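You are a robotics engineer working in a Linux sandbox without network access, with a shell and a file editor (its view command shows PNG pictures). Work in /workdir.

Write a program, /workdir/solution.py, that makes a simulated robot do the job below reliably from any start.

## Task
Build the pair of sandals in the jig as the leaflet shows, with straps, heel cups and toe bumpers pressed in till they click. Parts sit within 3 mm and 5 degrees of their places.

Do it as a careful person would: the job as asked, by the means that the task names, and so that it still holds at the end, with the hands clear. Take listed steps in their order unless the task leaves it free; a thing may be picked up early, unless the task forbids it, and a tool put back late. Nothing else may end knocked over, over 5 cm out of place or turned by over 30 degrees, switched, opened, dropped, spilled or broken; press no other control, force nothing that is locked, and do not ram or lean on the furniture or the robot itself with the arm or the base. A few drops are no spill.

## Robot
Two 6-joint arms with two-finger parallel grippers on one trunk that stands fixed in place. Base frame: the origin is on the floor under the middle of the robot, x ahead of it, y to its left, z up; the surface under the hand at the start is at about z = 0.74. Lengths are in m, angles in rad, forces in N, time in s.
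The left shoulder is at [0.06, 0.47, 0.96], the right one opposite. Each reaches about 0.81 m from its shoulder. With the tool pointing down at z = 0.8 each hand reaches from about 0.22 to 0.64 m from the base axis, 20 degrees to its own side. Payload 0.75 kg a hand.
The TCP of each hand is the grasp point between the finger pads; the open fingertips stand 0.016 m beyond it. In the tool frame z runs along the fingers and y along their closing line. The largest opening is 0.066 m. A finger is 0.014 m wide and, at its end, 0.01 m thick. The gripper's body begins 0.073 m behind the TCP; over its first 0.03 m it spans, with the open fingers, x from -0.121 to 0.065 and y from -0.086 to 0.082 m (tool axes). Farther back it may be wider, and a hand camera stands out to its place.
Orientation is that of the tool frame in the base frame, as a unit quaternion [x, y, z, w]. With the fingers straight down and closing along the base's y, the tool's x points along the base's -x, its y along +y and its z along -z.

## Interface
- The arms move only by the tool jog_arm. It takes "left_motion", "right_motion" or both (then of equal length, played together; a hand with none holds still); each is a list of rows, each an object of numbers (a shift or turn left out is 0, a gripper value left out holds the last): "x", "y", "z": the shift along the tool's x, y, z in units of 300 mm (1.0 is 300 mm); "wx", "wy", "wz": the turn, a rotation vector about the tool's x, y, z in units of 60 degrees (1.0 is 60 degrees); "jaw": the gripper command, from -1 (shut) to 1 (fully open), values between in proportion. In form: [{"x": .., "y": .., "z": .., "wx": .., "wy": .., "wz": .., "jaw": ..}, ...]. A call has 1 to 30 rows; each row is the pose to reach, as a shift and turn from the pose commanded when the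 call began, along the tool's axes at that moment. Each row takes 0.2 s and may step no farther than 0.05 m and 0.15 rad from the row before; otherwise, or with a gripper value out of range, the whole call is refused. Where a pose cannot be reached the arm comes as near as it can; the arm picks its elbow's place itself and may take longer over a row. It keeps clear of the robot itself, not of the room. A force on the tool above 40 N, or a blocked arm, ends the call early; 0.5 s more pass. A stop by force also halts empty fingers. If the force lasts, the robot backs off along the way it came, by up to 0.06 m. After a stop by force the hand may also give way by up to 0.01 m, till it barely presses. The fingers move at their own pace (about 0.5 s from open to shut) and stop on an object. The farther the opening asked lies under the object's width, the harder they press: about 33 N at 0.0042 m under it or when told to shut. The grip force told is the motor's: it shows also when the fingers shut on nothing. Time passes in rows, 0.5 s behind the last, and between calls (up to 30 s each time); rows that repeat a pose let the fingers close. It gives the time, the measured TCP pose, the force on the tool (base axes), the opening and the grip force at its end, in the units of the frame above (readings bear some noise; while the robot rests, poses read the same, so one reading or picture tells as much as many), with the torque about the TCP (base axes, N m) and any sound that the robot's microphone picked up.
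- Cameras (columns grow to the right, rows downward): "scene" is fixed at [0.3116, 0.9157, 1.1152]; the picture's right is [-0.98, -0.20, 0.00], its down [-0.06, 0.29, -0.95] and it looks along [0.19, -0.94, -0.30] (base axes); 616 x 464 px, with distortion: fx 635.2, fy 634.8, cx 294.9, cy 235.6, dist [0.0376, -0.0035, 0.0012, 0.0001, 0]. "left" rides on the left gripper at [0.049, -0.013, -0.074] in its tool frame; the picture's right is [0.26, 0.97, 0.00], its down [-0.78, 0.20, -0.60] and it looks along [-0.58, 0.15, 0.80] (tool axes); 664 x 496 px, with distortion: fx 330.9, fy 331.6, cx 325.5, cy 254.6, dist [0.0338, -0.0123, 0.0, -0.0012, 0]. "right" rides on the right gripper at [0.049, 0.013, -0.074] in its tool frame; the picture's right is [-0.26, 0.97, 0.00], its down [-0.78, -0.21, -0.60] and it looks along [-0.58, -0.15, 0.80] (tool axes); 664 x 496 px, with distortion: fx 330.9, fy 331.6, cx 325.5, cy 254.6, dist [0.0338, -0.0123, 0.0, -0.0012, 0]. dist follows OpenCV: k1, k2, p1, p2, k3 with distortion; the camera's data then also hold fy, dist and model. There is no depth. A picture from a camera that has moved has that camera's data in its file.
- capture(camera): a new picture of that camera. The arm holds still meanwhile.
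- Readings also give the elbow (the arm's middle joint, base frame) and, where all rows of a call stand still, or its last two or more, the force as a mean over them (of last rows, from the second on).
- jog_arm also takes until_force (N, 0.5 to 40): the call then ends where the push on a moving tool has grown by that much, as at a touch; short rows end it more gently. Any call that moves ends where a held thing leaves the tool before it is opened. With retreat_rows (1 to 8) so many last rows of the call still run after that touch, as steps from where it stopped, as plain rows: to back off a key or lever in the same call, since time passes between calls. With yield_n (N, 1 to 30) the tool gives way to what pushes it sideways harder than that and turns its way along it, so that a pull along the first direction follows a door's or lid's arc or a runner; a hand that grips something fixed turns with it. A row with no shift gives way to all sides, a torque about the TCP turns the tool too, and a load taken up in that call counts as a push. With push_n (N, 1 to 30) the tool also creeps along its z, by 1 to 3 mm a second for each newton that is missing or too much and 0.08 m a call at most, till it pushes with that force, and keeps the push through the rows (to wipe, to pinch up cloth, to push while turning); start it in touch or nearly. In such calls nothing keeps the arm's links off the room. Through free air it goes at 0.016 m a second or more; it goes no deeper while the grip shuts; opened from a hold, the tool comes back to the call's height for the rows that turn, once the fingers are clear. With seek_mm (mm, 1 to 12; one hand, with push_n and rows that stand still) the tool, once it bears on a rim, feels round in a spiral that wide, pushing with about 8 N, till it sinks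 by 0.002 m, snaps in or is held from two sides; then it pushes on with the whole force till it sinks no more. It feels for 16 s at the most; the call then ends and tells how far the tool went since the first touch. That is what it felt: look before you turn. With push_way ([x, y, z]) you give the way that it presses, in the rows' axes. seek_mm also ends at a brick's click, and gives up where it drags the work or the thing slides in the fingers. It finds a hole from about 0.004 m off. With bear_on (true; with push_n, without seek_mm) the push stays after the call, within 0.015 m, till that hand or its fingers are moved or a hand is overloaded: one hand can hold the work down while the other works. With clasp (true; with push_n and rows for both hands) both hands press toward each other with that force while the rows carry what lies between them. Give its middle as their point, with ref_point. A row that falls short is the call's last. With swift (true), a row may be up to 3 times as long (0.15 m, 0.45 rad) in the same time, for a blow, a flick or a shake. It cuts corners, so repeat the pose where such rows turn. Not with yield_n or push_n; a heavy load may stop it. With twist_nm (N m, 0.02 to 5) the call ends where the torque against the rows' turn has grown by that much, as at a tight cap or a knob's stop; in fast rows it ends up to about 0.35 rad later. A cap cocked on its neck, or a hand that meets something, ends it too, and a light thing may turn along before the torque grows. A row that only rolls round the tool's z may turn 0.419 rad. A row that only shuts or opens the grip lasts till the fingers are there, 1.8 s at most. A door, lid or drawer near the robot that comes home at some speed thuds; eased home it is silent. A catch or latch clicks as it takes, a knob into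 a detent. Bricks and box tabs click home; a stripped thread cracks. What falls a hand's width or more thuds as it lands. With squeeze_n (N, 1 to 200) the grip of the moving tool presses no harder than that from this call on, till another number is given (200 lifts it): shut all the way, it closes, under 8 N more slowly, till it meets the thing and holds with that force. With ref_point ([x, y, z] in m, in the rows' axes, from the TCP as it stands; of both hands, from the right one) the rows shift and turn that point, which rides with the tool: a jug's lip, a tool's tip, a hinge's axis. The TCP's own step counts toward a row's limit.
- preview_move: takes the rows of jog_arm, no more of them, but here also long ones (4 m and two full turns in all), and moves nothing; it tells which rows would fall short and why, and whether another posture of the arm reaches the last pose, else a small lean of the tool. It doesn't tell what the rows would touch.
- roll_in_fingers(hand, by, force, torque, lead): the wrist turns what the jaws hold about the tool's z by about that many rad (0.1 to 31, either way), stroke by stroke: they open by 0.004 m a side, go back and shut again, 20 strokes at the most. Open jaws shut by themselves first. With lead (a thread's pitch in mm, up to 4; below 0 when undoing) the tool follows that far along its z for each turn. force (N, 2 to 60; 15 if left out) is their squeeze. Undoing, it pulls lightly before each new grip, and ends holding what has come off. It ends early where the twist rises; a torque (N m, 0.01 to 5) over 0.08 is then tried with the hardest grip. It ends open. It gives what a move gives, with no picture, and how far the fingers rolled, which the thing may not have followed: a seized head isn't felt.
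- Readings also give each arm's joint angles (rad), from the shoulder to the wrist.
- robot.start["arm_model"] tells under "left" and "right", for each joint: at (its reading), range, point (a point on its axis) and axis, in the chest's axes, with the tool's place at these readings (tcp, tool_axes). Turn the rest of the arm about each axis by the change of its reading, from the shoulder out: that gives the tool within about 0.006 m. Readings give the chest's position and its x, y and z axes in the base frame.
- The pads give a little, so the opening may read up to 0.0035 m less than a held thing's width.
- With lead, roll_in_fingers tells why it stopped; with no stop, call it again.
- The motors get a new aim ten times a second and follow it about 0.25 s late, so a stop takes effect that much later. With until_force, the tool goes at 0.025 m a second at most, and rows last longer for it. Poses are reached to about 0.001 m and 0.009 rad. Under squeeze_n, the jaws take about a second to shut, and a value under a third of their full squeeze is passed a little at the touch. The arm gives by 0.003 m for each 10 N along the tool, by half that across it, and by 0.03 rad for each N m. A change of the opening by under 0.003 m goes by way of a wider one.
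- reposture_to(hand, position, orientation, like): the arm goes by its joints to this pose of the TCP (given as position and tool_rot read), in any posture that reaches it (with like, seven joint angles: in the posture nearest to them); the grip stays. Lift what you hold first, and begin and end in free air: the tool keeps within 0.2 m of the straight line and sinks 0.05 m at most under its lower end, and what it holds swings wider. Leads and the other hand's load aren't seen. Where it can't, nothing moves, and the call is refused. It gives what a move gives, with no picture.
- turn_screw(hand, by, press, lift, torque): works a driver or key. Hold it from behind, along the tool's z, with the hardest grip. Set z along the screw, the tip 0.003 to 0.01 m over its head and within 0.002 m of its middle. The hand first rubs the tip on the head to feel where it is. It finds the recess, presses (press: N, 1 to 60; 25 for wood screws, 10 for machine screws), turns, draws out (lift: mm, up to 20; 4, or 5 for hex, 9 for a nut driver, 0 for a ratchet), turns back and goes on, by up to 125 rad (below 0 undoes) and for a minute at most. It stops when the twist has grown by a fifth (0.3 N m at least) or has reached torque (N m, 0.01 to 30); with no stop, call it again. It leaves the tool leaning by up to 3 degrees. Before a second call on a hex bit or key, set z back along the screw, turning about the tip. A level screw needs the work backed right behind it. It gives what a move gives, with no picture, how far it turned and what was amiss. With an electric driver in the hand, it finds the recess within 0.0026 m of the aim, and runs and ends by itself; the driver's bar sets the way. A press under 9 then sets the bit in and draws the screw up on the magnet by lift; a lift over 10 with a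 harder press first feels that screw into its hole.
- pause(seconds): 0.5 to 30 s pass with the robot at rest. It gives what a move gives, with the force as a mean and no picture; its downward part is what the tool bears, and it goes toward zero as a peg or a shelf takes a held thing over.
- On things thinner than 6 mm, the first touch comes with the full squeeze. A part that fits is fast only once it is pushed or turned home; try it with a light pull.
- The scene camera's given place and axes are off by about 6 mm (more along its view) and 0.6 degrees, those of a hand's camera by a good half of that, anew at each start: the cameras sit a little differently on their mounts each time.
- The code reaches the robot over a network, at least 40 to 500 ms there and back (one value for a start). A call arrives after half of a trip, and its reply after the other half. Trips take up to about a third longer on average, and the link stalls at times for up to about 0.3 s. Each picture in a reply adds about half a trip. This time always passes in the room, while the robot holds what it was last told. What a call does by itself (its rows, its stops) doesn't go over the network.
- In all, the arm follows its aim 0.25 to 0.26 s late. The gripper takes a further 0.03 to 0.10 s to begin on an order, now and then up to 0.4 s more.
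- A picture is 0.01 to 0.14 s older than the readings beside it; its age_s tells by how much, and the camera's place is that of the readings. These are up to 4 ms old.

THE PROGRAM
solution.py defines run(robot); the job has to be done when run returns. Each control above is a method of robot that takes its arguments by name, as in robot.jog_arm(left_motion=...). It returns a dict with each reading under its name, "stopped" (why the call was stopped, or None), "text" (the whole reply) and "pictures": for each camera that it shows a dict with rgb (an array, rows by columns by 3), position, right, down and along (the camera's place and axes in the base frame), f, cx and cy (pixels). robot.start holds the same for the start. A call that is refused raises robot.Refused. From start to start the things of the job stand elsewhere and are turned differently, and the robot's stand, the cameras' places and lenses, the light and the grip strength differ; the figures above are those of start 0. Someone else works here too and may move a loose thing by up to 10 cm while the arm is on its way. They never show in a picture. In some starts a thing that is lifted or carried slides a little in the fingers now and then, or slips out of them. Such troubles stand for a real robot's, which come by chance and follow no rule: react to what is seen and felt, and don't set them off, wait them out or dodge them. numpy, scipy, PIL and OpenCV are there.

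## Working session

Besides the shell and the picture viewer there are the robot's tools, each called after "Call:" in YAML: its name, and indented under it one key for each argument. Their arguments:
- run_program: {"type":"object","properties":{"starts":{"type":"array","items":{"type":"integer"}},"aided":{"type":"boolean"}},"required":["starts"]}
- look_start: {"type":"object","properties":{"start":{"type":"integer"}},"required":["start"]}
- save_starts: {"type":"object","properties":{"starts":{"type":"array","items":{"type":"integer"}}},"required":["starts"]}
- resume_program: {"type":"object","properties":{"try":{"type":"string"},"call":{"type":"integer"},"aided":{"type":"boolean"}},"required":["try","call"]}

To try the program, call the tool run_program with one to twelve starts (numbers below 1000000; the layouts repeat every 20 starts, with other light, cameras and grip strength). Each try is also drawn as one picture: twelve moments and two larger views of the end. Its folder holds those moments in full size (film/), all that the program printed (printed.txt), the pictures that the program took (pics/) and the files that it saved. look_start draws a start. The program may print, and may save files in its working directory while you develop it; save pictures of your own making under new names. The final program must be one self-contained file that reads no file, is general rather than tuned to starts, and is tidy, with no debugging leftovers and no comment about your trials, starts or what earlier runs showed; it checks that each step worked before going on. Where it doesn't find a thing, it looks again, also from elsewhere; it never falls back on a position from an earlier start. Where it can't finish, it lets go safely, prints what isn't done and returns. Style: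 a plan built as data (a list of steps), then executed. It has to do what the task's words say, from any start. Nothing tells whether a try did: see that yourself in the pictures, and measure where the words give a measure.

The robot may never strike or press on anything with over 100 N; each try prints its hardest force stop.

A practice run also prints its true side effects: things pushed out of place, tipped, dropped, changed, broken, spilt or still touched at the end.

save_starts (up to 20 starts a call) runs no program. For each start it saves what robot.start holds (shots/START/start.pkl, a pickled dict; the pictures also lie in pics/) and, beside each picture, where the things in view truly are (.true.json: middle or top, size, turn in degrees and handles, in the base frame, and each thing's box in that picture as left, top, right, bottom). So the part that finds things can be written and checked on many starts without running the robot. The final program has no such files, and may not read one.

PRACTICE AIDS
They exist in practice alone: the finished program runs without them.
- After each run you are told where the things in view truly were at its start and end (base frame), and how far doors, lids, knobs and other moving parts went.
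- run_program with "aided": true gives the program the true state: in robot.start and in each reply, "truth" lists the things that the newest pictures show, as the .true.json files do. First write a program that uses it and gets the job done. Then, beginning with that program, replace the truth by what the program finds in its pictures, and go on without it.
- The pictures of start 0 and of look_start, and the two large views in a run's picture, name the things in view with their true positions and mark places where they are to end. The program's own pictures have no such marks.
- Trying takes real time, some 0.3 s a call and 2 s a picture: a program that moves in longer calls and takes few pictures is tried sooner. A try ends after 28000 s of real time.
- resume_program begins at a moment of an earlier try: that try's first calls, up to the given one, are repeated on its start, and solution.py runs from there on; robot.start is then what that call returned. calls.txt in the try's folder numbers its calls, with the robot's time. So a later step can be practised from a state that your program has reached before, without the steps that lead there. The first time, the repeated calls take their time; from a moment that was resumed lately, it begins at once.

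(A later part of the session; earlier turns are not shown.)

View /workdir/runs/007_start0/film.png

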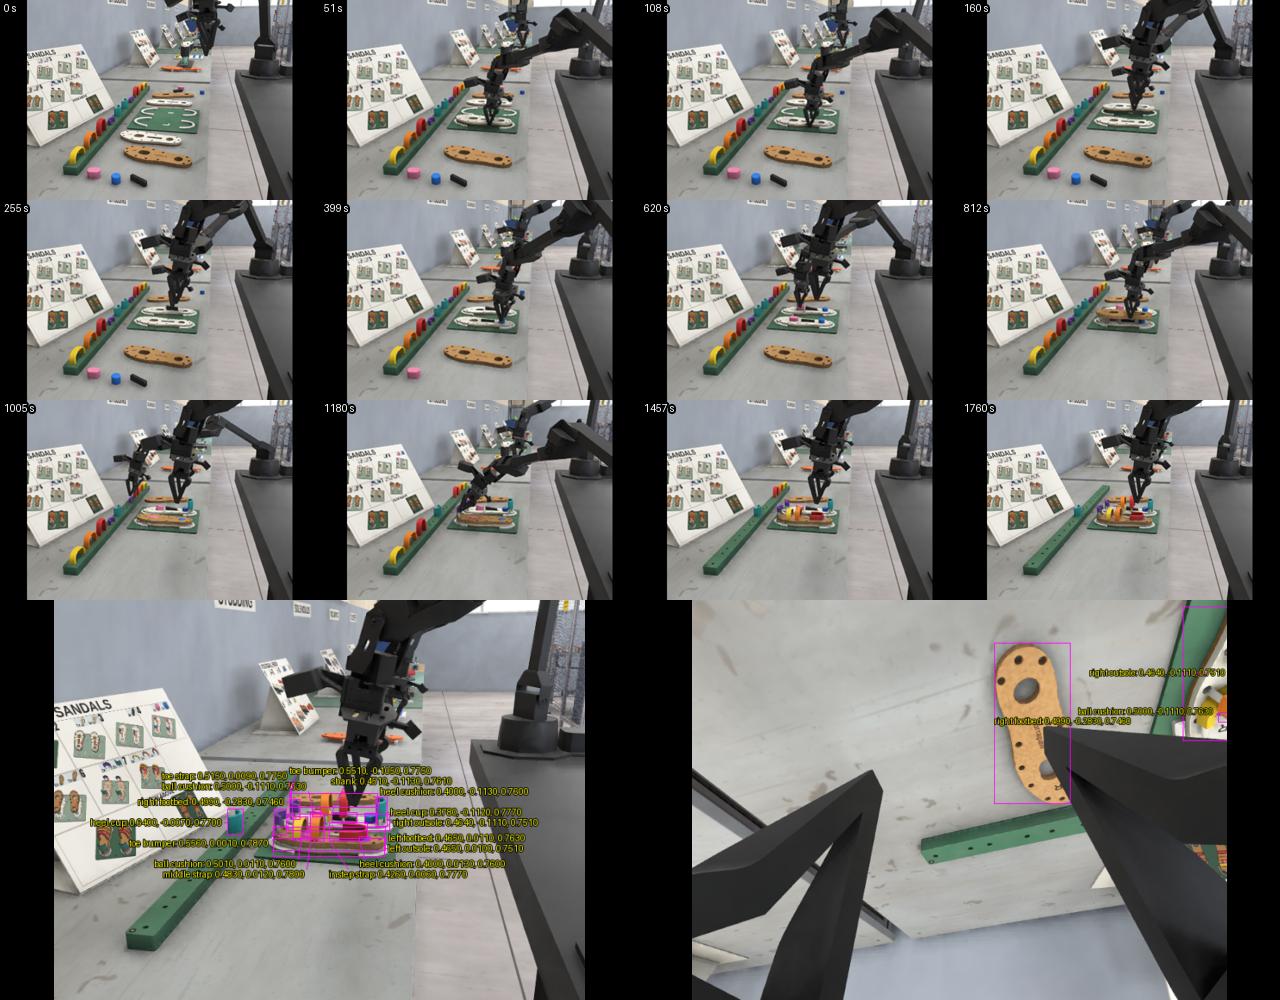

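```bash
cd /workdir; grep -v " hover " runs/007_start0/printed.txt | cut -c1-150 | sed -n '140,330p'; grep -i -c "click" runs/007_start*/calls.txt runs/007_start*/printed.txt
```

```text
[400 p174 706s] blocked [ 1.8  1.4 13.4  0.8 -0.4 -0.2]
[409 p178 723s] sink 7 0 [-0.2  0.9  9.9  0.3 -0.1  0.1] [-0.1 -0.2  0.9] None []
[410 p179 723s] blocked [ 0.3  0.9 10.5  0.3 -0.2  0. ]
[419 p183 740s] sink 7 0 [-0.   1.4 11.8  0.2 -0.2 -0.1] [-0.1  0.2  0. ] None []
[420 p184 740s] blocked [ 0.6  1.8 12.1  0.2 -0.2 -0.1]
[421 p184 744s] sink 0 3 [-0.3  1.1  2.5  0.2 -0.2 -0. ] [ 2.1  1.2 -0.4] None []
[422 p185 744s] in [-0.6  0.8  2.3  0.2 -0.2 -0. ]
[425 p186 747s] placed right footbed [-1.  -0.   2.1 -0.  -0.1 -0.2] 0.0
[426 p186 750s] grasp left footbed 10.26804720231796 (10, 0, 0) 0.0
[430 p187 758s] reach [ 2.1 -0.   2. ] [-0.1 -0.5 -0.1]
[431 p187 761s] reach [ 0.2 -0.  -0.7] [ 0.   0.1 -0.1]
[432 p187 763s] gap 0.0535 0.052000000000000005
[433 p188 763s] held [-0.3 -0.  -1.   0.1  0.1  0.2]
[443 p192 782s] sink 7 0 [ 3.2 -3.5 14.4 -0.7 -0.7 -0.1] [ 0.5 -0.8  0.5] None []
[444 p193 782s] blocked [ 2.1 -3.6 13.2 -0.7 -0.1 -0.2]
[453 p197 800s] sink 7 0 [ 0.7 -2.4 14.8 -0.6 -0.4 -0. ] [-0.8  0.7 -0.2] None []
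[454 p198 800s] blocked [ 0.7 -2.5 14.8 -0.6 -0.3 -0. ]
[463 p202 820s] sink 7 0 [ 1.9 -2.3 14.9 -0.5 -0.3  0.1] [-2.8  4.6  1.3] None []
[464 p203 820s] blocked [ 2.5 -2.4 15.9 -0.5 -0.4  0.1]
[467 p204 827s] sink 7 0 [ 1.5 -0.2 12.9 -0.2 -0.5 -0. ] [ 1.1 -0.7  0.5] None []
[468 p205 827s] blocked [ 1.8 -0.2 12.9 -0.2 -0.5 -0.1]
[469 p205 831s] sink 0 3 [ 0.5 -1.   4.2 -0.1 -0.2  0. ] [ 0.9 -0.9  0.4] None []
[470 p206 831s] in [ 0.4 -0.4  4.2 -0.1 -2.8  0.1]
[473 p207 835s] placed left footbed [ 0.  -0.3 -0.2  0.  -0.1  0.1] 0.8398017090499547
[474 p207 838s] grasp left heel cup 75.13319558452088 (58, 12, 0) 0.0
[478 p208 847s] reach [-0.8  2.9 15.7] [ 0.4 -0.1  0.3]
[479 p208 848s] reach [-3.9 -0.4  2.2] [0.5 0.2 0.1]
[480 p208 849s] reach [-5.3 -1.4 -1.8] [0.3 0.5 0.2]
[481 p208 850s] gap 0.0433 0.047
[482 p209 850s] held [-5.8 -2.  -3.2  0.3  0.6 -0.1]
[495 p214 877s] sink 12.530000000000001 0 [ 0.4 -0.5 17.2  0.5  0.1 -0.1] [-0.6 -1.4  1.3] None []
[496 p215 877s] blocked [ 0.3 -0.5 17.3  0.5  0.1 -0.1]
[503 p218 892s] sink 12.530000000000001 0 [ 0.5  0.5 17.9  0.5 -0.1  0. ] [-1.5 -3.2  0.3] None []
[504 p219 892s] blocked [ 0.7  0.6 18.5  0.6 -0.2  0.1]
[509 p221 904s] sink 12.530000000000001 0 [ 0.8 -0.9 16.8  0.2 -0.1 -0.3] [-1.6 -1.7  0.4] None []
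[510 p222 904s] blocked [ 1.  -0.1 17.7  0.2 -0.1 -0.3]
[513 p223 912s] sink 12.530000000000001 0 [ 1.3 -0.1 18.8  0.3 -0.1 -0.3] [-1.4 -1.9  1.3] None []
[514 p224 912s] blocked [ 0.8  0.6 18.6  0.3 -0.1 -0.3]
[515 p224 916s] sink 0 3 [-0.1 -0.6  0.7  0.2  0.3 -0.1] [ 0.2 -1.2  0.8] None []
[516 p224 919s] sink 0 8 [-1.7 -4.5 -6.7 -0.4  0.7 -0.3] [-1.3 -1.8  0.9] None []
[517 p224 922s] sink 0 14 [ -3.1  -7.4 -13.6  -1.5   1.1  -0. ] [-0.8 -3.1  4.8] None []
[518 p224 924s] sink 0 20 [ -2.7  -6.1 -14.2  -1.1   1.   -0.1] [-0.9 -1.3  9.9] None []
[519 p224 927s] sink 0 26 [ -2.5  -5.9 -14.7  -1.3   0.8   0.2] [-0.5 -0.7 15. ] None []
[521 p225 928s] in [ -1.5  -6.2 -12.9  -1.4   0.7   0.2]
[524 p226 932s] placed left heel cup [ -0.8  -6.2 -13.2  -1.4   0.8   0.3] 0.006336740544976186
[524 p226 932s] grasp right heel cup 40.91173491449803 (40, 0, 0) 0.0
[529 p227 944s] reach [0.5 1.4 1.8] [0.2 0.  0. ]
[530 p227 947s] reach [-1.5 -1.2 -9.6] [-0.3  0.2  0.1]
[531 p227 949s] reach [-2.8 -1.5 -5.9] [-0.4  0.5  0.2]
[532 p227 951s] gap 0.0458 0.047
[533 p228 951s] held [-2.6 -0.3 -6.5 -0.5  0.5  0.7]
[544 p232 972s] sink 12.530000000000001 0 [ 0.7  0.  15.4  0.1 -0.2  0. ] [-0.9 -0.5  0.5] None []
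[545 p233 972s] blocked [ 0.8  0.4 15.9  0.  -0.1  0. ]
[548 p234 979s] sink 12.530000000000001 0 [-0.3 -0.  14.5  0.3 -0.2 -0.2] [ 0.4 -0.2 -0.3] None []
[549 p234 982s] sink 0 3 [-0.9 -0.7 -0.5 -0.2  0.  -0.2] [-0.1  0.7 -0.8] None []
[550 p234 985s] sink 0 8 [ 0.1 -0.8 -1.8  0.   0.3 -0.2] [1.4 2.8 2.1] None []
[551 p234 987s] sink 0 14 [-0.3 -0.5 -1.8 -0.1  0.1  0.1] [0.5 1.8 8.6] None []
[552 p234 990s] sink 0 20 [-0.1 -0.5 -2.1  0.   0.  -0. ] [ 0.6  0.5 14.4] None []
[553 p234 992s] sink 0 26 [ 0.1  0.1 -1.5 -0.1  0.1  0.1] [ 0.6  1.2 19.6] None []
[555 p235 994s] in [ 0.1 -0.2 -1.1 -0.1  0.   0. ]
[558 p236 998s] placed right heel cup [-0.3 -0.4 -1.  -0.  -0.2  0. ] 0.9388771366173496
[558 p236 998s] grasp right toe bumper 19.942307352230614 (19, 0, 0) 0.0
[563 p237 1008s] reach [-2.2  1.2  1.1] [-0.2  0.3  0.1]
[564 p237 1011s] reach [ 0.4  0.6 -2.8] [0.1 0.1 0.1]
[565 p237 1014s] reach [-2.2 -1.2 -6.7] [-0.3  0.4  0.3]
[566 p237 1015s] gap 0.0429 0.044
[567 p238 1015s] held [-1.6 -0.6 -2.2 -0.2  0.5 -0.2]
[574 p240 1029s] sink 12.530000000000001 0 [ 0.2  0.3 16.6  0.1 -0.1 -0.2] [-1.7 -1.2  0. ] None []
[575 p241 1029s] blocked [ 0.1  0.7 17.   0.2 -0.1 -0.2]
[580 p243 1040s] sink 12.530000000000001 0 [ 1.6  0.3 19.   0.6 -0.2 -0.3] [-2.3 -2.6 -0.1] None []
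[581 p244 1040s] blocked [ 1.6 -0.  18.8  0.5 -0.2 -0.3]
[590 p248 1058s] sink 12.530000000000001 0 [ 2.2  1.8 21.4  0.8 -0.8  0. ] [0.9 1.5 0.4] None []
[591 p249 1058s] blocked [ 2.5  1.6 21.8  0.8 -0.8  0. ]
[594 p250 1065s] sink 12.530000000000001 0 [-0.   1.1 19.3  0.6 -0.3  0. ] [-5.5 -3.2 -0.1] None []
[595 p251 1065s] blocked [-0.4  0.9 18.7  0.6 -0.3  0. ]
[596 p251 1069s] sink 0 3 [ 0.5  0.2  2.   0.4 -0.1  0.1] [1.7 2.3 1.1] None []
[597 p251 1072s] sink 0 8 [-0.8 -1.2  0.1 -0.1 -0.  -0.1] [-2.5 -1.8  5.6] None []
[598 p251 1075s] sink 0 14 [ 0.2 -1.3  0.8 -0.2  0.1  0.1] [-3.6 -3.4 11.1] None []
[599 p251 1078s] sink 0 20 [-0.2 -1.1 -0.7 -0.3  0.   0. ] [-3.2 -2.2 17.4] None []
[600 p251 1081s] sink 0 26 [-0.1 -0.3 -0.5 -0.5  0.1  0. ] [-2.5 -1.6 21.8] None []
[602 p252 1082s] in [-1.  -1.3  5.6 -2.1 -3.9  2.6]
[605 p253 1086s] placed right toe bumper [ 1.2 -1.2  5.2 -1.1 -1.  14.9] 0.8227668653821019
[607 p253 1090s] grasp left toe bumper 81.30658727547703 (40, 0, 0) 0.0
[611 p254 1099s] reach [-2.3  0.4 -4. ] [0.3 0.5 0. ]
[612 p254 1102s] reach [-1.9  1.7 -2.9] [0.3 0.7 0.3]
[613 p254 1104s] reach [-0.6  2.  -2.7] [0.1 0.4 0.2]
[614 p254 1106s] gap 0.043 0.044
[615 p255 1106s] held [-0.   0.5 -1.3  0.   0.1  0. ]
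[628 p260 1130s] sink 12.530000000000001 0 [-0.  -0.5 16.4 -0.1 -0.1 -0.1] [-3.1  4.3  0.9] None []
[629 p261 1130s] blocked [-0.  -0.5 16.8 -0.2 -0.1 -0.2]
[638 p265 1148s] sink 12.530000000000001 0 [ 0.6 -1.2 18.5 -0.4 -0.6 -0.3] [0.  0.3 0.7] None []
[639 p266 1148s] blocked [ 0.4 -1.  18.6 -0.5 -0.6 -0.4]
[646 p269 1164s] sink 12.530000000000001 0 [ 1.5 -1.3 18.1 -0.4 -0.5  0.1] [-2.2  1.6  1.8] None []
[647 p270 1164s] blocked [ 1.6 -1.3 18.6 -0.6 -0.6 -0. ]
[652 p272 1175s] sink 12.530000000000001 0 [ 0.8  0.1 18.9 -0.4 -0.4  0.1] [-1.8  3.   0.1] None []
[653 p273 1175s] blocked [ 1.   0.3 18.8 -0.4 -0.4  0.1]
[654 p273 1180s] sink 0 3 [ 5.3 -3.7 18.5 -0.7 -1.9 -0.6] [ 0.9 -3.  10.3] None []
[655 p273 1182s] sink 0 8 [ 5.4 -4.2 18.4 -0.6 -1.8 -0.6] [-2.4  2.2 12.6] None []
[656 p273 1186s] sink 0 14 [ 5.2 -4.2 17.9 -0.6 -1.9 -0.9] [-2.8  3.3 17.8] None []
[657 p273 1189s] sink 0 20 [ 4.5 -5.2 16.9 -0.6 -1.9 -0.8] [-1.2 -0.1 25.9] None []
[658 p273 1192s] sink 0 26 [ 4.9 -4.6 16.8 -0.4 -1.8 -0.6] [-3.5  3.5 30.8] None []
[660 p274 1193s] in [ 4.9 -4.1 18.8 -0.4 -2.1 -0.8]
[663 p275 1197s] placed left toe bumper [ 5.2 -4.3 19.1 -0.2  0.1 -0.4] 0.7451267576437915
[663 p275 1197s] grasp left toe strap 66.31754751869879 (25, 0, 0) 0.0
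[668 p276 1209s] reach [ 0.2 -0.6  2.9] [-0.1  0.1  0.1]
[669 p276 1212s] reach [-0.7 -1.5 -2.4] [ 0.4  0.1 -0.1]
[670 p276 1214s] reach [-0.6 -1.7 -2.3] [ 0.1  0.3 -0.4]
[671 p276 1216s] gap 0.0589 0.06
[672 p277 1216s] held [-0.5  0.  -2.1  0.1  0.5  0.2]
[685 p282 1241s] sink 12.530000000000001 0 [ 2.4 -1.6 23.3 -0.5 -0.4  0.1] [-1.8  2.7  0.5] None []
[686 p283 1241s] blocked [ 2.3 -1.3 22.5 -0.5 -0.3  0. ]
[691 p285 1252s] sink 12.530000000000001 0 [ 1.1 -2.3 24.4 -0.6 -0.3  0.1] [-1.8  2.7  0.5] None []
[692 p286 1252s] blocked [ 1.3 -2.2 24.7 -0.6 -0.3  0. ]
[701 p290 1271s] sink 12.530000000000001 0 [ 1.4 -1.5 20.1 -0.5 -0.4 -0.1] [-1.3  3.3  0.2] None []
[702 p291 1271s] blocked [ 1.2 -0.9 20.2 -0.5 -0.3 -0.1]
[705 p292 1279s] sink 12.530000000000001 0 [ 0.3 -1.4 18.5 -0.3 -0.5 -0. ] [ 4.  -6.3  4.4] None []
[706 p293 1279s] blocked [ 0.6 -0.8 18.5 -0.3 -0.5 -0. ]
[707 p293 1284s] sink 0 3 [-0.7 -0.4  2.  -0.1 -0.   0.1] [-2.7  5.2  0.8] None []
[708 p293 1287s] sink 0 8 [ 0.2 -0.8  1.4 -0.2 -0.3 -0.1] [-0.4 -0.7  5.9] None []
[709 p293 1290s] sink 0 14 [ 0.7 -0.7  0.6  0.1 -0.2  0.1] [-1.2  1.1 11.8] None []
[710 p293 1293s] sink 0 20 [ 0.6 -0.6  0.9 -0.1 -0.4 -0.1] [ 3.7 -3.6 15.9] None []
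[711 p293 1296s] sink 0 26 [ 0.6 -0.8  0.   0.  -0.2 -0. ] [ 3.9 -6.1 24.4] None []
[713 p294 1298s] in [ 0.4 -0.5  1.7  0.   0.5  0.1]
[716 p295 1301s] placed left toe strap [-0.1 -0.5  2.2 -0.4  1.5 -1.1] 0.8241048218086883
[716 p295 1301s] grasp left middle strap 14.329541303168385 (13, 0, 0) 0.0
[721 p296 1312s] reach [-0.5 -1.3  2. ] [-0.2 -0.2 -0.1]
[722 p296 1314s] reach [-1.5  0.9 -4.2] [ 0.2  0.4 -0.2]
[723 p296 1317s] reach [-2.   0.3 -1.7] [0.3 0.5 0.3]
[724 p296 1319s] gap 0.0594 0.06
[725 p297 1319s] held [-1.3  0.  -1.7  0.2  0.1  0.4]
[736 p301 1341s] sink 12.530000000000001 0 [-1.3 -0.1 14.4 -0.2 -0.1  0.1] [-3.1  4.  -1.2] None []
[737 p301 1345s] sink 0 3 [ 0.6 -0.3  0.5 -0.4 -0.4 -0.1] [ 5.4 -5.9  0.9] None []
[738 p301 1347s] sink 0 8 [ 0.6 -0.3  0.9 -0.2 -0.2  0.1] [ 2.1 -3.1  6.4] None []
[739 p301 1350s] sink 0 14 [-0.7 -0.2 -0.   0.1 -0.1  0. ] [0.7 1.4 9.7] None []
[740 p301 1353s] sink 0 20 [-0.6 -0.7 -0.  -0.1 -0.1  0. ] [ 1.2 -1.7 16.9] None []
[741 p301 1356s] sink 0 26 [ 0.4 -0.4 -0.8  0.1  0.1  0. ] [ 1.7 -2.8 23.9] None []
[743 p302 1357s] in [ 0.2  0.3  0.6 -0.2  0.3 -0.1]
[746 p303 1361s] placed left middle strap [ 0.3 -0.2  2.2 -0.1 -0.2 -0.2] 0.7660218957094875
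[746 p303 1361s] grasp left instep strap 23.29910471654768 (22, 0, 0) 0.0
[751 p304 1372s] reach [-0.5 -1.3  3.9] [-0.  -0.1  0.4]
[752 p304 1374s] reach [-0.8 -1.4 -3.5] [ 0.   0.  -0.4]
[753 p304 1377s] reach [-1.6  1.8 -4.2] [ 0.5  0.3 -0.2]
[754 p304 1379s] gap 0.0473 0.048
[755 p305 1379s] held [-1.4  0.7 -2.9  0.3  0.4 -0.1]
[764 p308 1396s] sink 12.530000000000001 0 [ 1.1 -1.2 18.1 -0.3 -0.3 -0.1] [-2.7  4.5  1.2] None []
[765 p309 1396s] blocked [ 0.8 -0.8 17.9 -0.3 -0.4 -0.1]
[770 p311 1407s] sink 12.530000000000001 0 [ 3.  -0.1 18.5 -0.4 -0.5  0.4] [-2.1  4.2  0.8] None []
[771 p312 1407s] blocked [ 2.6 -0.2 18.4 -0.4 -0.4  0.4]
[778 p315 1422s] sink 12.530000000000001 0 [ 1.5 -2.4 19.4 -0.8 -0.5  0.1] [ 0.2 -1.   0.8] None []
[779 p316 1422s] blocked [ 1.8 -2.5 20.1 -0.9 -0.6  0.1]
[782 p317 1430s] sink 12.530000000000001 0 [ 2.3 -2.8 21.6 -0.9 -0.7 -0.1] [0.9 0.5 0.4] None []
[783 p318 1430s] blocked [ 2.4 -2.9 21.8 -0.8 -0.7 -0.1]
[784 p318 1435s] sink 0 3 [ 3.1 -4.5 18.8 -1.2 -1.5 -0.6] [-2.8  3.6 10.2] None []
[785 p318 1438s] sink 0 8 [ 3.6 -4.3 18.1 -1.  -1.6 -0.5] [-3.3  5.  16. ] None []
[786 p318 1440s] sink 0 14 [ 3.1 -5.7 18.9 -0.9 -1.5 -0.7] [-2.6  1.6 21.8] None []
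[787 p318 1443s] sink 0 20 [ 3.4 -5.  17.4 -0.7 -1.6 -0.7] [-3.4  3.  28.5] None []
[788 p318 1446s] sink 0 26 [ 3.1 -5.8 17.7 -0.9 -1.5 -0.7] [-6.   7.7 31.3] None []
[790 p319 1448s] in [ 4.1 -5.7 20.4 -0.7 -1.6 -0.6]
[793 p320 1452s] placed left instep strap [ 4.6 -7.9 21.9 -1.1 -1.6 -0.7] 0.06913384467048521
[795 p320 1456s] grasp right toe strap 10.945015671848717 (10, 0, 0) 0.0
[799 p321 1465s] reach [ 1.3  2.9 -1.5] [ 0.  -0.1 -0. ]
[800 p321 1468s] reach [-1.   2.  -4.3] [-0.1  0.4  0.3]
[801 p321 1470s] reach [-1.1  0.  -3. ] [-0.   0.5  0.1]
[802 p321 1472s] gap 0.0594 0.06
[803 p322 1472s] held [-0.6 -0.2 -2.9  0.   0.1 -0.1]
[812 p325 1490s] sink 12.530000000000001 0 [ 1.9  1.4 16.   0.3 -0.2 -0.1] [-0.8  0.1  0.4] None []
[813 p326 1490s] blocked [ 2.   1.2 16.1  0.3 -0.2 -0.1]
[820 p329 1505s] sink 12.530000000000001 0 [ 3.4  1.7 19.3  0.6 -0.9  0. ] [ 2.7  1.6 -0.7] None []
[821 p330 1505s] blocked [ 3.5  1.8 19.6  0.6 -0.9  0.1]
[824 p331 1513s] sink 12.530000000000001 0 [ 1.6  2.7 17.2  0.6 -0.4 -0.1] [ 4.3  2.9 -0.7] None []
[825 p332 1513s] blocked [ 1.6  2.5 17.1  0.6 -0.5  0. ]
[830 p334 1524s] sink 12.530000000000001 0 [ 1.8  2.7 19.   0.8 -0.6  0. ] [2.5 2.6 0.9] None []
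[831 p335 1524s] blocked [ 1.9  2.4 18.7  0.9 -0.7  0. ]
[832 p335 1528s] sink 0 3 [ 1.2  0.8  5.3  0.4 -0.5  0.1] [2.1 2.3 6.2] None []
[833 p335 1531s] sink 0 8 [ 0.8  0.5  4.4  0.3 -0.4  0.1] [-0.8  0.5  7.4] None []
[834 p335 1534s] sink 0 14 [ 0.8  0.3  4.3  0.1 -0.2 -0.1] [-2.7 -3.5 12.7] None []
[835 p335 1537s] sink 0 20 [ 0.9  1.6  4.5  0.2 -0.5 -0. ] [ 0.9  0.8 21. ] None []
[836 p335 1539s] sink 0 26 [ 0.6  1.7  3.8  0.2 -0.3  0. ] [-5.6 -4.3 24.7] None []
[838 p336 1541s] in [ 1.3  1.6  5.2  0.4 -0.4  0. ]
[841 p337 1544s] placed right toe strap [ 1.6  1.8  6.3  0.4 -0.5  0. ] 0.004302899966485032
[841 p337 1544s] grasp right middle strap 10.983155053785184 (10, 0, 0) 0.0
[846 p338 1555s] reach [0.4 0.7 2. ] [ 0.1  0.4 -0.1]
[847 p338 1557s] reach [-0.9  2.4 -5.7] [-0.   0.   0.3]
[848 p338 1560s] reach [-3.1 -0.3 -6.2] [-0.1  0.8  0. ]
[849 p338 1561s] gap 0.0596 0.06
[850 p339 1561s] held [-2.3  0.  -5.4 -0.1  0.5 -0. ]
[859 p342 1581s] sink 12.530000000000001 0 [ 0.8  2.9 18.5  0.8 -0.4  0.1] [1.2 2.1 6.7] None []
[860 p343 1581s] blocked [ 1.3  3.7 19.5  1.  -0.4  0.2]
[869 p347 1601s] sink 12.530000000000001 0 [-0.5 -1.6 16.1  0.  -0.   0.1] [ 0.3 -1.9 -0.2] None []
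[870 p348 1601s] blocked [-0.2 -1.7 16.2 -0.   0.   0.1]
[879 p352 1621s] sink 12.530000000000001 0 [ 1.4  2.6 17.6  0.7 -0.4  0. ] [-0.6  0.1 -0.2] None []
runs/007_start0/calls.txt:0
runs/007_start1/calls.txt:0
runs/007_start2/calls.txt:0
runs/007_start0/printed.txt:0
runs/007_start1/printed.txt:0
runs/007_start2/printed.txt:0
```

```bash
cd /workdir; cat > tmp/rec.py <<'EOF'
import pickle,cv2,numpy as np
def load(d,pics=False):
    out=[]
    with open(f'/workdir/runs/{d}/rec.pkl','rb') as f:
        while True:
            try: n,kw,r=pickle.load(f)
            except (EOFError,pickle.UnpicklingError): break
            out.append((n,kw,r))
    return out
def shot(r,c=None):
    c=c or list(r['pictures'])[0]
    p=r['pictures'][c]; return dict(p,rgb=cv2.imdecode(p['rgb'],1))
EOF
python - <<'EOF'
import sys; sys.path.insert(0,'/workdir/tmp')
import rec,re,collections
for s in (0,1):
    R=rec.load(f'007_start{s}')
    keys=collections.Counter(k for n,kw,r in R for k in r)
    print(keys)
    L=collections.Counter()
    for i,(n,kw,r) in enumerate(R):
        for l in r.get('text','').split('\n'):
            L[re.sub(r'[-0-9.]+','#',l)[:140]]+=1
    for l,c in L.most_common(60): print(c,l)
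print(R[30][2]['text'])
EOF
```

```text
Counter({'stopped': 951, 'text': 951, 'truth': 951, 'pictures': 951, 'time': 572, 'left_position': 572, 'left_tool_rot': 572, 'left_contact_force': 572, 'left_torque': 572, 'left_finger_gap': 572, 'left_finger_force': 572, 'left_joint angles': 572, 'left_elbow': 572, 'right_position': 572, 'right_tool_rot': 572, 'right_contact_force': 572, 'right_torque': 572, 'right_finger_gap': 572, 'right_finger_force': 572, 'right_joint angles': 572, 'right_elbow': 572, 'chest position': 572, 'chest axes': 572, 'taken': 379, "right joints allow a turn about the tool's z of": 313, "left joints allow a turn about the tool's z of": 258, 'left_mean force': 40, 'right_mean force': 40, 'heard': 6, 'right hand out of reach, approached as far as the arm can': 3, 'arm_model': 1, 'stopped in row 3 (right hand)': 1})
572 time: #
572 left_position: [#, #, #]
572 left_tool_rot: [#, #, #, #]
572 left_contact_force: [#, #, #]
572 left_torque: [#, #, #]
572 left_finger_gap: #
572 left_finger_force: #
572 left_joint angles: [#, #, #, #, #, #, #]
572 left_elbow: [#, #, #]
572 right_position: [#, #, #]
572 right_tool_rot: [#, #, #, #]
572 right_contact_force: [#, #, #]
572 right_torque: [#, #, #]
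572 right_finger_gap: #
572 right_finger_force: #
572 right_joint angles: [#, #, #, #, #, #, #]
572 right_elbow: [#, #, #]
572 chest position: [#, #, #]
572 chest axes: [[#, #, #], [#, #, #], [#, #, #]]
379 taken
313 right joints allow a turn about the tool's z of: [#, #]
258 left joints allow a turn about the tool's z of: [#, #]
40 left_mean force: [#, #, #]
40 right_mean force: [#, #, #]
4 heard: snap
3 right hand out of reach, approached as far as the arm can: row # (row #: joint # at its end (# is at the shoulder); short by # m and # rad)
2 heard: pop
1 stopped in row # (right hand): the held thing left the tool; the commanded pose is now the measured one
Counter({'stopped': 892, 'text': 892, 'truth': 892, 'pictures': 892, 'time': 544, 'left_position': 544, 'left_tool_rot': 544, 'left_contact_force': 544, 'left_torque': 544, 'left_finger_gap': 544, 'left_finger_force': 544, 'left_joint angles': 544, 'left_elbow': 544, 'right_position': 544, 'right_tool_rot': 544, 'right_contact_force': 544, 'right_torque': 544, 'right_finger_gap': 544, 'right_finger_force': 544, 'right_joint angles': 544, 'right_elbow': 544, 'chest position': 544, 'chest axes': 544, 'taken': 348, "right joints allow a turn about the tool's z of": 283, "left joints allow a turn about the tool's z of": 260, 'left_mean force': 42, 'right_mean force': 42, 'left hand out of reach, approached as far as the arm can': 16, 'right hand out of reach, approached as far as the arm can': 3, 'heard': 2, 'arm_model': 1, 'stopped in row 1 (right hand)': 1})
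544 time: #
544 left_position: [#, #, #]
544 left_tool_rot: [#, #, #, #]
544 left_contact_force: [#, #, #]
544 left_torque: [#, #, #]
544 left_finger_gap: #
544 left_finger_force: #
544 left_joint angles: [#, #, #, #, #, #, #]
544 left_elbow: [#, #, #]
544 right_position: [#, #, #]
544 right_tool_rot: [#, #, #, #]
544 right_contact_force: [#, #, #]
544 right_torque: [#, #, #]
544 right_finger_gap: #
544 right_finger_force: #
544 right_joint angles: [#, #, #, #, #, #, #]
544 right_elbow: [#, #, #]
544 chest position: [#, #, #]
544 chest axes: [[#, #, #], [#, #, #], [#, #, #]]
348 taken
283 right joints allow a turn about the tool's z of: [#, #]
260 left joints allow a turn about the tool's z of: [#, #]
42 left_mean force: [#, #, #]
42 right_mean force: [#, #, #]
16 left hand out of reach, approached as far as the arm can: row # (row #: joint # at its end (# is at the shoulder); short by # m and # rad)
3 right hand out of reach, approached as far as the arm can: row # (row #: joint # at its end (# is at the shoulder); short by # m and # rad)
1 stopped in row # (right hand): the held thing left the tool; the commanded pose is now the measured one
1 heard: snap
1 heard: pop
time: 60.4
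left_position: [0.4378, 0.0217, 0.7757]
left_tool_rot: [-0.012, 0.998, -0.001, 0.055]
left_contact_force: [0.3, 0.0, -2.3]
left_torque: [0.02, 0.06, 0.02]
left_finger_gap: 0.0536
left_finger_force: 32.4
left_joint angles: [0.899, 1.023, 0.0, 0.857, -0.091, 1.197, 0.953]
left_elbow: [0.2388, 0.2489, 1.068]
right_position: [0.3479, -0.407, 0.9964]
right_tool_rot: [-0.023, 1.0, 0.012, 0.007]
right_contact_force: [1.4, 0.9, 0.9]
right_torque: [-0.04, 0.0, 0.0]
right_finger_gap: 0.066
right_finger_force: 0.0
right_joint angles: [0.202, -0.199, 0.0, 2.005, 0.021, 1.319, 0.152]
right_elbow: [0.0584, -0.4676, 1.2671]
left joints allow a turn about the tool's z of: [4.014, -2.094]
chest position: [-0.0003, -0.0004, 0.9598]
chest axes: [[1.0, 0.0, 0.0], [0.0, 1.0, 0.0], [0.0, 0.0, 1.0]]
```

```bash
cd /workdir; python - <<'EOF'
import sys; sys.path.insert(0,'/workdir/tmp')
import rec,re,collections
for s in (0,1):
    R=rec.load(f'007_start{s}')
    for i,(n,kw,r) in enumerate(R):
        if 'heard' in r or r.get('stopped') or any('reach' in k for k in r):
            h='left' if 'left_motion' in kw else 'right'
            print(s,i,r['time'],h,r.get('heard'),r['stopped'],r[h+'_position'],r[h+'_contact_force'],[v for k,v in r.items() if 'reach' in k], r[h+'_joint angles'])
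print(R[500][2]['truth'][:3])
EOF
grep -v " hover " runs/007_start0/printed.txt | cut -c1-150 | sed -n '330,400p'
```

```text
0 478 847.1 right None None [0.6403, -0.0178, 0.8047] [1.0, 1.1, 1.2] ['row 2 (row 2: joint 2 at its end (1 is at the shoulder); short by 0.02 m and 0.017 rad)'] [0.78, 1.232, 0.0, 0.635, -0.935, 0.578, 1.269]
0 479 848.0 right None None [0.6379, -0.0217, 0.7918] [1.5, 1.5, -0.2] ['row 1 (row 1: joint 2 at its end (1 is at the shoulder); short by 0.022 m and 0.017 rad)'] [0.78, 1.234, 0.0, 0.675, -0.983, 0.559, 1.333]
0 480 849.0 right None None [0.6373, -0.0214, 0.7877] [-1.0, -1.0, -0.6] ['row 1 (row 1: joint 2 at its end (1 is at the shoulder); short by 0.015 m and 0.017 rad)'] [0.78, 1.234, 0.0, 0.686, -0.988, 0.555, 1.34]
0 485 855.9 right None stopped in row 3 (right hand): the held thing left the tool; the commanded pose is now the measured one [0.6076, -0.0272, 0.8213] [-4.1, -5.1, 1.3] [] [0.815, 1.058, 0.0, 0.911, -1.011, 0.586, 1.41]
0 550 984.8 right snap None [0.3763, -0.1235, 0.7931] [1.4, 2.8, 2.1] [] [1.061, 0.564, 0.0, 1.876, -1.042, 0.672, 1.965]
0 708 1286.7 left snap None [0.5047, -0.0003, 0.793] [-0.4, -0.7, 5.9] [] [0.929, 1.07, 0.0, 0.789, -0.464, 0.979, 1.171]
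0 712 1297.5 left pop None [0.5045, -0.001, 0.7937] [-0.4, -0.4, 0.6] [] [0.929, 1.077, 0.0, 0.775, -0.464, 0.993, 1.169]
0 737 1344.6 left snap None [0.4776, 0.0033, 0.7941] [5.4, -5.9, 0.9] [] [0.904, 1.086, 0.0, 0.693, -0.216, 1.176, 1.023]
0 738 1347.4 left pop None [0.4772, 0.0033, 0.7923] [2.1, -3.1, 6.4] [] [0.904, 1.094, 0.0, 0.675, -0.215, 1.192, 1.023]
0 942 1745.0 right snap None [0.4521, -0.1161, 0.7985] [3.9, 4.2, 7.4] [] [0.752, 0.721, 0.0, 1.372, -0.059, 0.923, 0.841]
1 453 817.5 right None None [0.634, -0.0072, 0.8104] [1.2, 0.4, 1.2] ['row 2 (row 2: joint 2 at its end (1 is at the shoulder); short by 0.022 m and 0.017 rad)'] [0.808, 1.23, 0.0, 0.642, -1.023, 0.583, 1.244]
1 454 818.5 right None None [0.6305, -0.0057, 0.8064] [0.4, 0.2, 1.7] ['row 1 (row 1: joint 2 at its end (1 is at the shoulder); short by 0.027 m and 0.017 rad)'] [0.81, 1.234, 0.0, 0.654, -1.042, 0.578, 1.267]
1 455 819.5 right None None [0.6286, -0.0069, 0.7981] [1.4, 1.4, 0.3] ['row 1 (row 1: joint 2 at its end (1 is at the shoulder); short by 0.022 m and 0.017 rad)'] [0.81, 1.234, 0.0, 0.668, -1.04, 0.567, 1.274]
1 459 825.2 right None stopped in row 1 (right hand): the held thing left the tool; the commanded pose is now the measured one [0.6212, -0.0127, 0.8379] [-5.3, -5.9, 2.3] [] [0.812, 1.105, 0.0, 0.775, -0.96, 0.6, 1.169]
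1 555 1011.0 right snap None [0.5447, -0.102, 0.7888] [-3.2, -2.4, 20.0] [] [0.716, 1.021, 0.0, 0.829, -0.218, 1.14, 0.738]
1 559 1017.6 right pop None [0.5423, -0.1022, 0.7923] [-6.5, -5.8, 1.2] [] [0.717, 1.028, 0.0, 0.808, -0.22, 1.166, 0.738]
1 580 1053.8 left None None [0.5423, 0.0088, 0.8132] [0.9, -1.1, 1.7] ['row 5 (row 5: joint 2 at its end (1 is at the shoulder); short by 0.01 m and 0.0 rad)'] [1.007, 1.229, 0.0, 0.642, -1.1, 1.126, 1.311]
1 582 1055.9 left None None [0.5376, 0.0094, 0.8049] [1.8, -2.5, 0.9] ['row 1 (row 1: joint 2 at its end (1 is at the shoulder); short by 0.009 m and 0.017 rad)'] [1.012, 1.23, 0.0, 0.661, -1.098, 1.124, 1.33]
1 584 1058.1 left None None [0.5363, 0.0085, 0.8027] [5.1, -8.4, 2.0] ['row 1 (row 1: joint 2 at its end (1 is at the shoulder); short by 0.006 m and 0.017 rad)'] [1.014, 1.23, 0.0, 0.67, -1.105, 1.122, 1.332]
1 586 1060.2 left None None [0.5357, 0.0091, 0.8031] [-1.9, 6.2, 3.3] ['row 1 (row 1: joint 2 at its end (1 is at the shoulder); short by 0.006 m and 0.017 rad)'] [1.014, 1.229, 0.0, 0.667, -1.094, 1.126, 1.33]
1 588 1062.3 left None None [0.5357, 0.0091, 0.8031] [2.1, -1.9, 2.0] ['row 1 (row 1: joint 2 at its end (1 is at the shoulder); short by 0.007 m and 0.017 rad)'] [1.014, 1.229, 0.0, 0.667, -1.093, 1.127, 1.328]
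1 590 1064.5 left None None [0.5356, 0.0093, 0.803] [3.1, -2.2, 2.9] ['row 1 (row 1: joint 2 at its end (1 is at the shoulder); short by 0.007 m and 0.0 rad)'] [1.014, 1.229, 0.0, 0.667, -1.094, 1.127, 1.333]
1 591 1065.8 left None None [0.5354, 0.0093, 0.8029] [1.3, 1.4, 6.8] ['row 3 (row 3: joint 2 at its end (1 is at the shoulder); short by 0.013 m and 0.0 rad)'] [1.014, 1.227, 0.0, 0.677, -1.107, 1.124, 1.342]
1 592 1067.2 left None None [0.5354, 0.0095, 0.8029] [5.9, -6.0, 8.2] ['row 3 (row 3: joint 2 at its end (1 is at the shoulder); short by 0.009 m and 0.0 rad)'] [1.014, 1.222, 0.0, 0.688, -1.112, 1.119, 1.353]
1 593 1069.0 left None None [0.535, 0.0111, 0.8023] [5.1, -6.1, 9.1] ['row 5 (row 5: joint 2 at its end (1 is at the shoulder); short by 0.008 m and 0.0 rad)'] [1.014, 1.215, 0.0, 0.703, -1.115, 1.11, 1.358]
1 594 1070.7 left None None [0.5347, 0.0115, 0.8021] [5.2, -5.1, 11.9] ['row 5 (row 5: joint 2 at its end (1 is at the shoulder); short by 0.008 m and 0.0 rad)'] [1.014, 1.206, 0.0, 0.721, -1.121, 1.101, 1.365]
1 595 1072.5 left None None [0.5346, 0.0122, 0.8011] [0.3, -0.4, 16.2] ['row 5 (row 5: joint 2 at its end (1 is at the shoulder); short by 0.008 m and 0.0 rad)'] [1.014, 1.196, 0.0, 0.747, -1.127, 1.089, 1.381]
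1 643 1163.3 left None None [0.5088, 0.0122, 0.7943] [0.3, -1.8, 5.8] ['row 11 (row 11: joint 2 at its end (1 is at the shoulder); short by 0.009 m and 0.0 rad)'] [1.035, 1.223, 0.0, 0.635, -0.939, 1.227, 1.257]
1 644 1165.7 left None None [0.5099, 0.0121, 0.7927] [2.9, -6.2, 10.0] ['row 7 (row 7: joint 2 at its end (1 is at the shoulder); short by 0.008 m and 0.0 rad)'] [1.033, 1.213, 0.0, 0.665, -0.951, 1.206, 1.274]
1 645 1167.5 left None None [0.5081, 0.0136, 0.794] [3.6, -5.2, 11.9] ['row 5 (row 5: joint 2 at its end (1 is at the shoulder); short by 0.008 m and 0.0 rad)'] [1.033, 1.204, 0.0, 0.686, -0.953, 1.194, 1.278]
1 646 1169.2 left None None [0.5086, 0.015, 0.7864] [8.6, -9.6, 11.5] ['row 5 (row 5: joint 2 at its end (1 is at the shoulder); short by 0.008 m and 0.0 rad)'] [1.03, 1.199, 0.0, 0.71, -0.949, 1.176, 1.288]
1 647 1171.0 left None None [0.5085, 0.0154, 0.786] [9.8, -11.6, 12.7] ['row 5 (row 5: joint 2 at its end (1 is at the shoulder); short by 0.008 m and 0.017 rad)'] [1.03, 1.194, 0.0, 0.721, -0.955, 1.171, 1.297]
[{'name': 'left outsole', 'centre': [0.465, 0.01, 0.751], 'size': [0.203, 0.071, 0.012], 'yaw': 0.0, 'tilt': 0, 'foot_top_z': [0.745, 0.757]}, {'name': 'left footbed', 'centre': [0.466, 0.01, 0.763], 'size': [0.203, 0.071, 0.012], 'yaw': -2.0, 'tilt': 0, 'foot_top_z': [0.757, 0.769]}, {'name': 'heel cushion', 'centre': [0.401, 0.013, 0.76], 'size': [0.022, 0.022, 0.02], 'yaw': -1.0, 'tilt': 0, 'foot_top_z': [0.75, 0.77]}]
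[879 p352 1621s] sink 12.530000000000001 0 [ 1.4  2.6 17.6  0.7 -0.4  0. ] [-0.6  0.1 -0.2] None []
[880 p353 1621s] blocked [ 1.4  2.3 17.5  0.7 -0.4  0.1]
[885 p355 1633s] sink 12.530000000000001 0 [ 2.5  3.3 18.8  0.7 -0.5 -0.1] [-0.2  0.3  0.4] None []
[886 p356 1633s] blocked [ 2.4  3.6 18.8  0.8 -0.6  0. ]
[887 p356 1638s] sink 0 3 [ 1.5  1.8  3.8  0.3 -0.3  0. ] [-0.9 -0.2  5.5] None []
[888 p356 1640s] sink 0 8 [ 1.8  1.7  4.4  0.3 -0.4  0.2] [0.4 0.3 7.3] None []
[889 p356 1643s] sink 0 14 [ 2.1  2.   4.5  0.3 -0.5  0.4] [ 0.1  0.  14.4] None []
[890 p356 1646s] sink 0 20 [ 1.6  1.3  3.3  0.1 -0.4  0.3] [-0.8 -0.4 17.5] None []
[891 p356 1649s] sink 0 26 [ 2.2  1.4  3.4  0.1 -0.5  0.3] [-2.4 -1.3 24.5] None []
[893 p357 1650s] in [ 2.2  1.1  4.6  0.1 -0.4  0.2]
[896 p358 1654s] placed right middle strap [ 3.3  1.2  5.3 -0.2  1.7  0.8] 0.7109157115254513
[896 p358 1654s] grasp right instep strap 10.963554613766087 (10, 0, 0) 0.0
[901 p359 1664s] reach [ 0.5 -0.2  1.3] [ 0.2 -0.2  0. ]
[902 p359 1666s] gap 0.0468 0.048
[903 p360 1666s] held [ 0.9 -0.2  1.8  0.1 -0.2 -0. ]
[916 p365 1692s] sink 12.530000000000001 0 [ 1.4  0.5 17.6  0.3 -0.4  0.1] [-1.8 -2.5  0.7] None []
[917 p366 1692s] blocked [ 1.4 -0.1 17.   0.2 -0.4  0.2]
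[924 p369 1708s] sink 12.530000000000001 0 [ 0.5  1.7 18.7  0.4 -0.3  0.1] [1.  0.3 0. ] None []
[925 p370 1708s] blocked [ 0.2  1.6 18.8  0.5 -0.3  0.1]
[928 p371 1716s] sink 12.530000000000001 0 [ 1.   1.5 17.1  0.6 -0.2 -0.1] [-0.5 -0.1  1.5] None []
[929 p372 1716s] blocked [ 0.7  1.4 16.7  0.6 -0.2 -0. ]
[938 p376 1735s] sink 12.530000000000001 0 [ 1.2 -0.4 19.8  0.1 -0.3 -0.1] [-2.4 -1.5  0.7] None []
[939 p377 1735s] blocked [ 2.1  0.2 20.4  0.2 -0.5 -0.1]
[940 p377 1740s] sink 0 3 [-0.4 -1.   3.7  0.1 -0.1 -0.2] [0.4 0.  0.6] None []
[941 p377 1742s] sink 0 8 [ 0.5  0.   2.5  0.2 -0.1 -0.2] [ 0.5 -0.2  2.4] None []
[942 p377 1745s] sink 0 14 [ 0.9 -0.4 -1.6  0.3 -0.1 -0.1] [3.9 4.2 7.4] None []
[943 p377 1748s] sink 0 20 [ 0.4  0.  -2.1  0.1 -0.1 -0. ] [ 2.9  3.8 13.9] None []
[944 p377 1750s] sink 0 26 [ 0.2  0.1 -1.9 -0.1  0.2 -0. ] [ 0.4  0.4 19.7] None []
[946 p378 1752s] in [ 0.4 -0.9 -1.1 -0.1 -0.2 -0.2]
[949 p379 1756s] placed right instep strap [ 0.2 -1.2 -1.1 -0.6 -0.9 -0.2] 0.8377250019144857
real 2107 cpu 275
```

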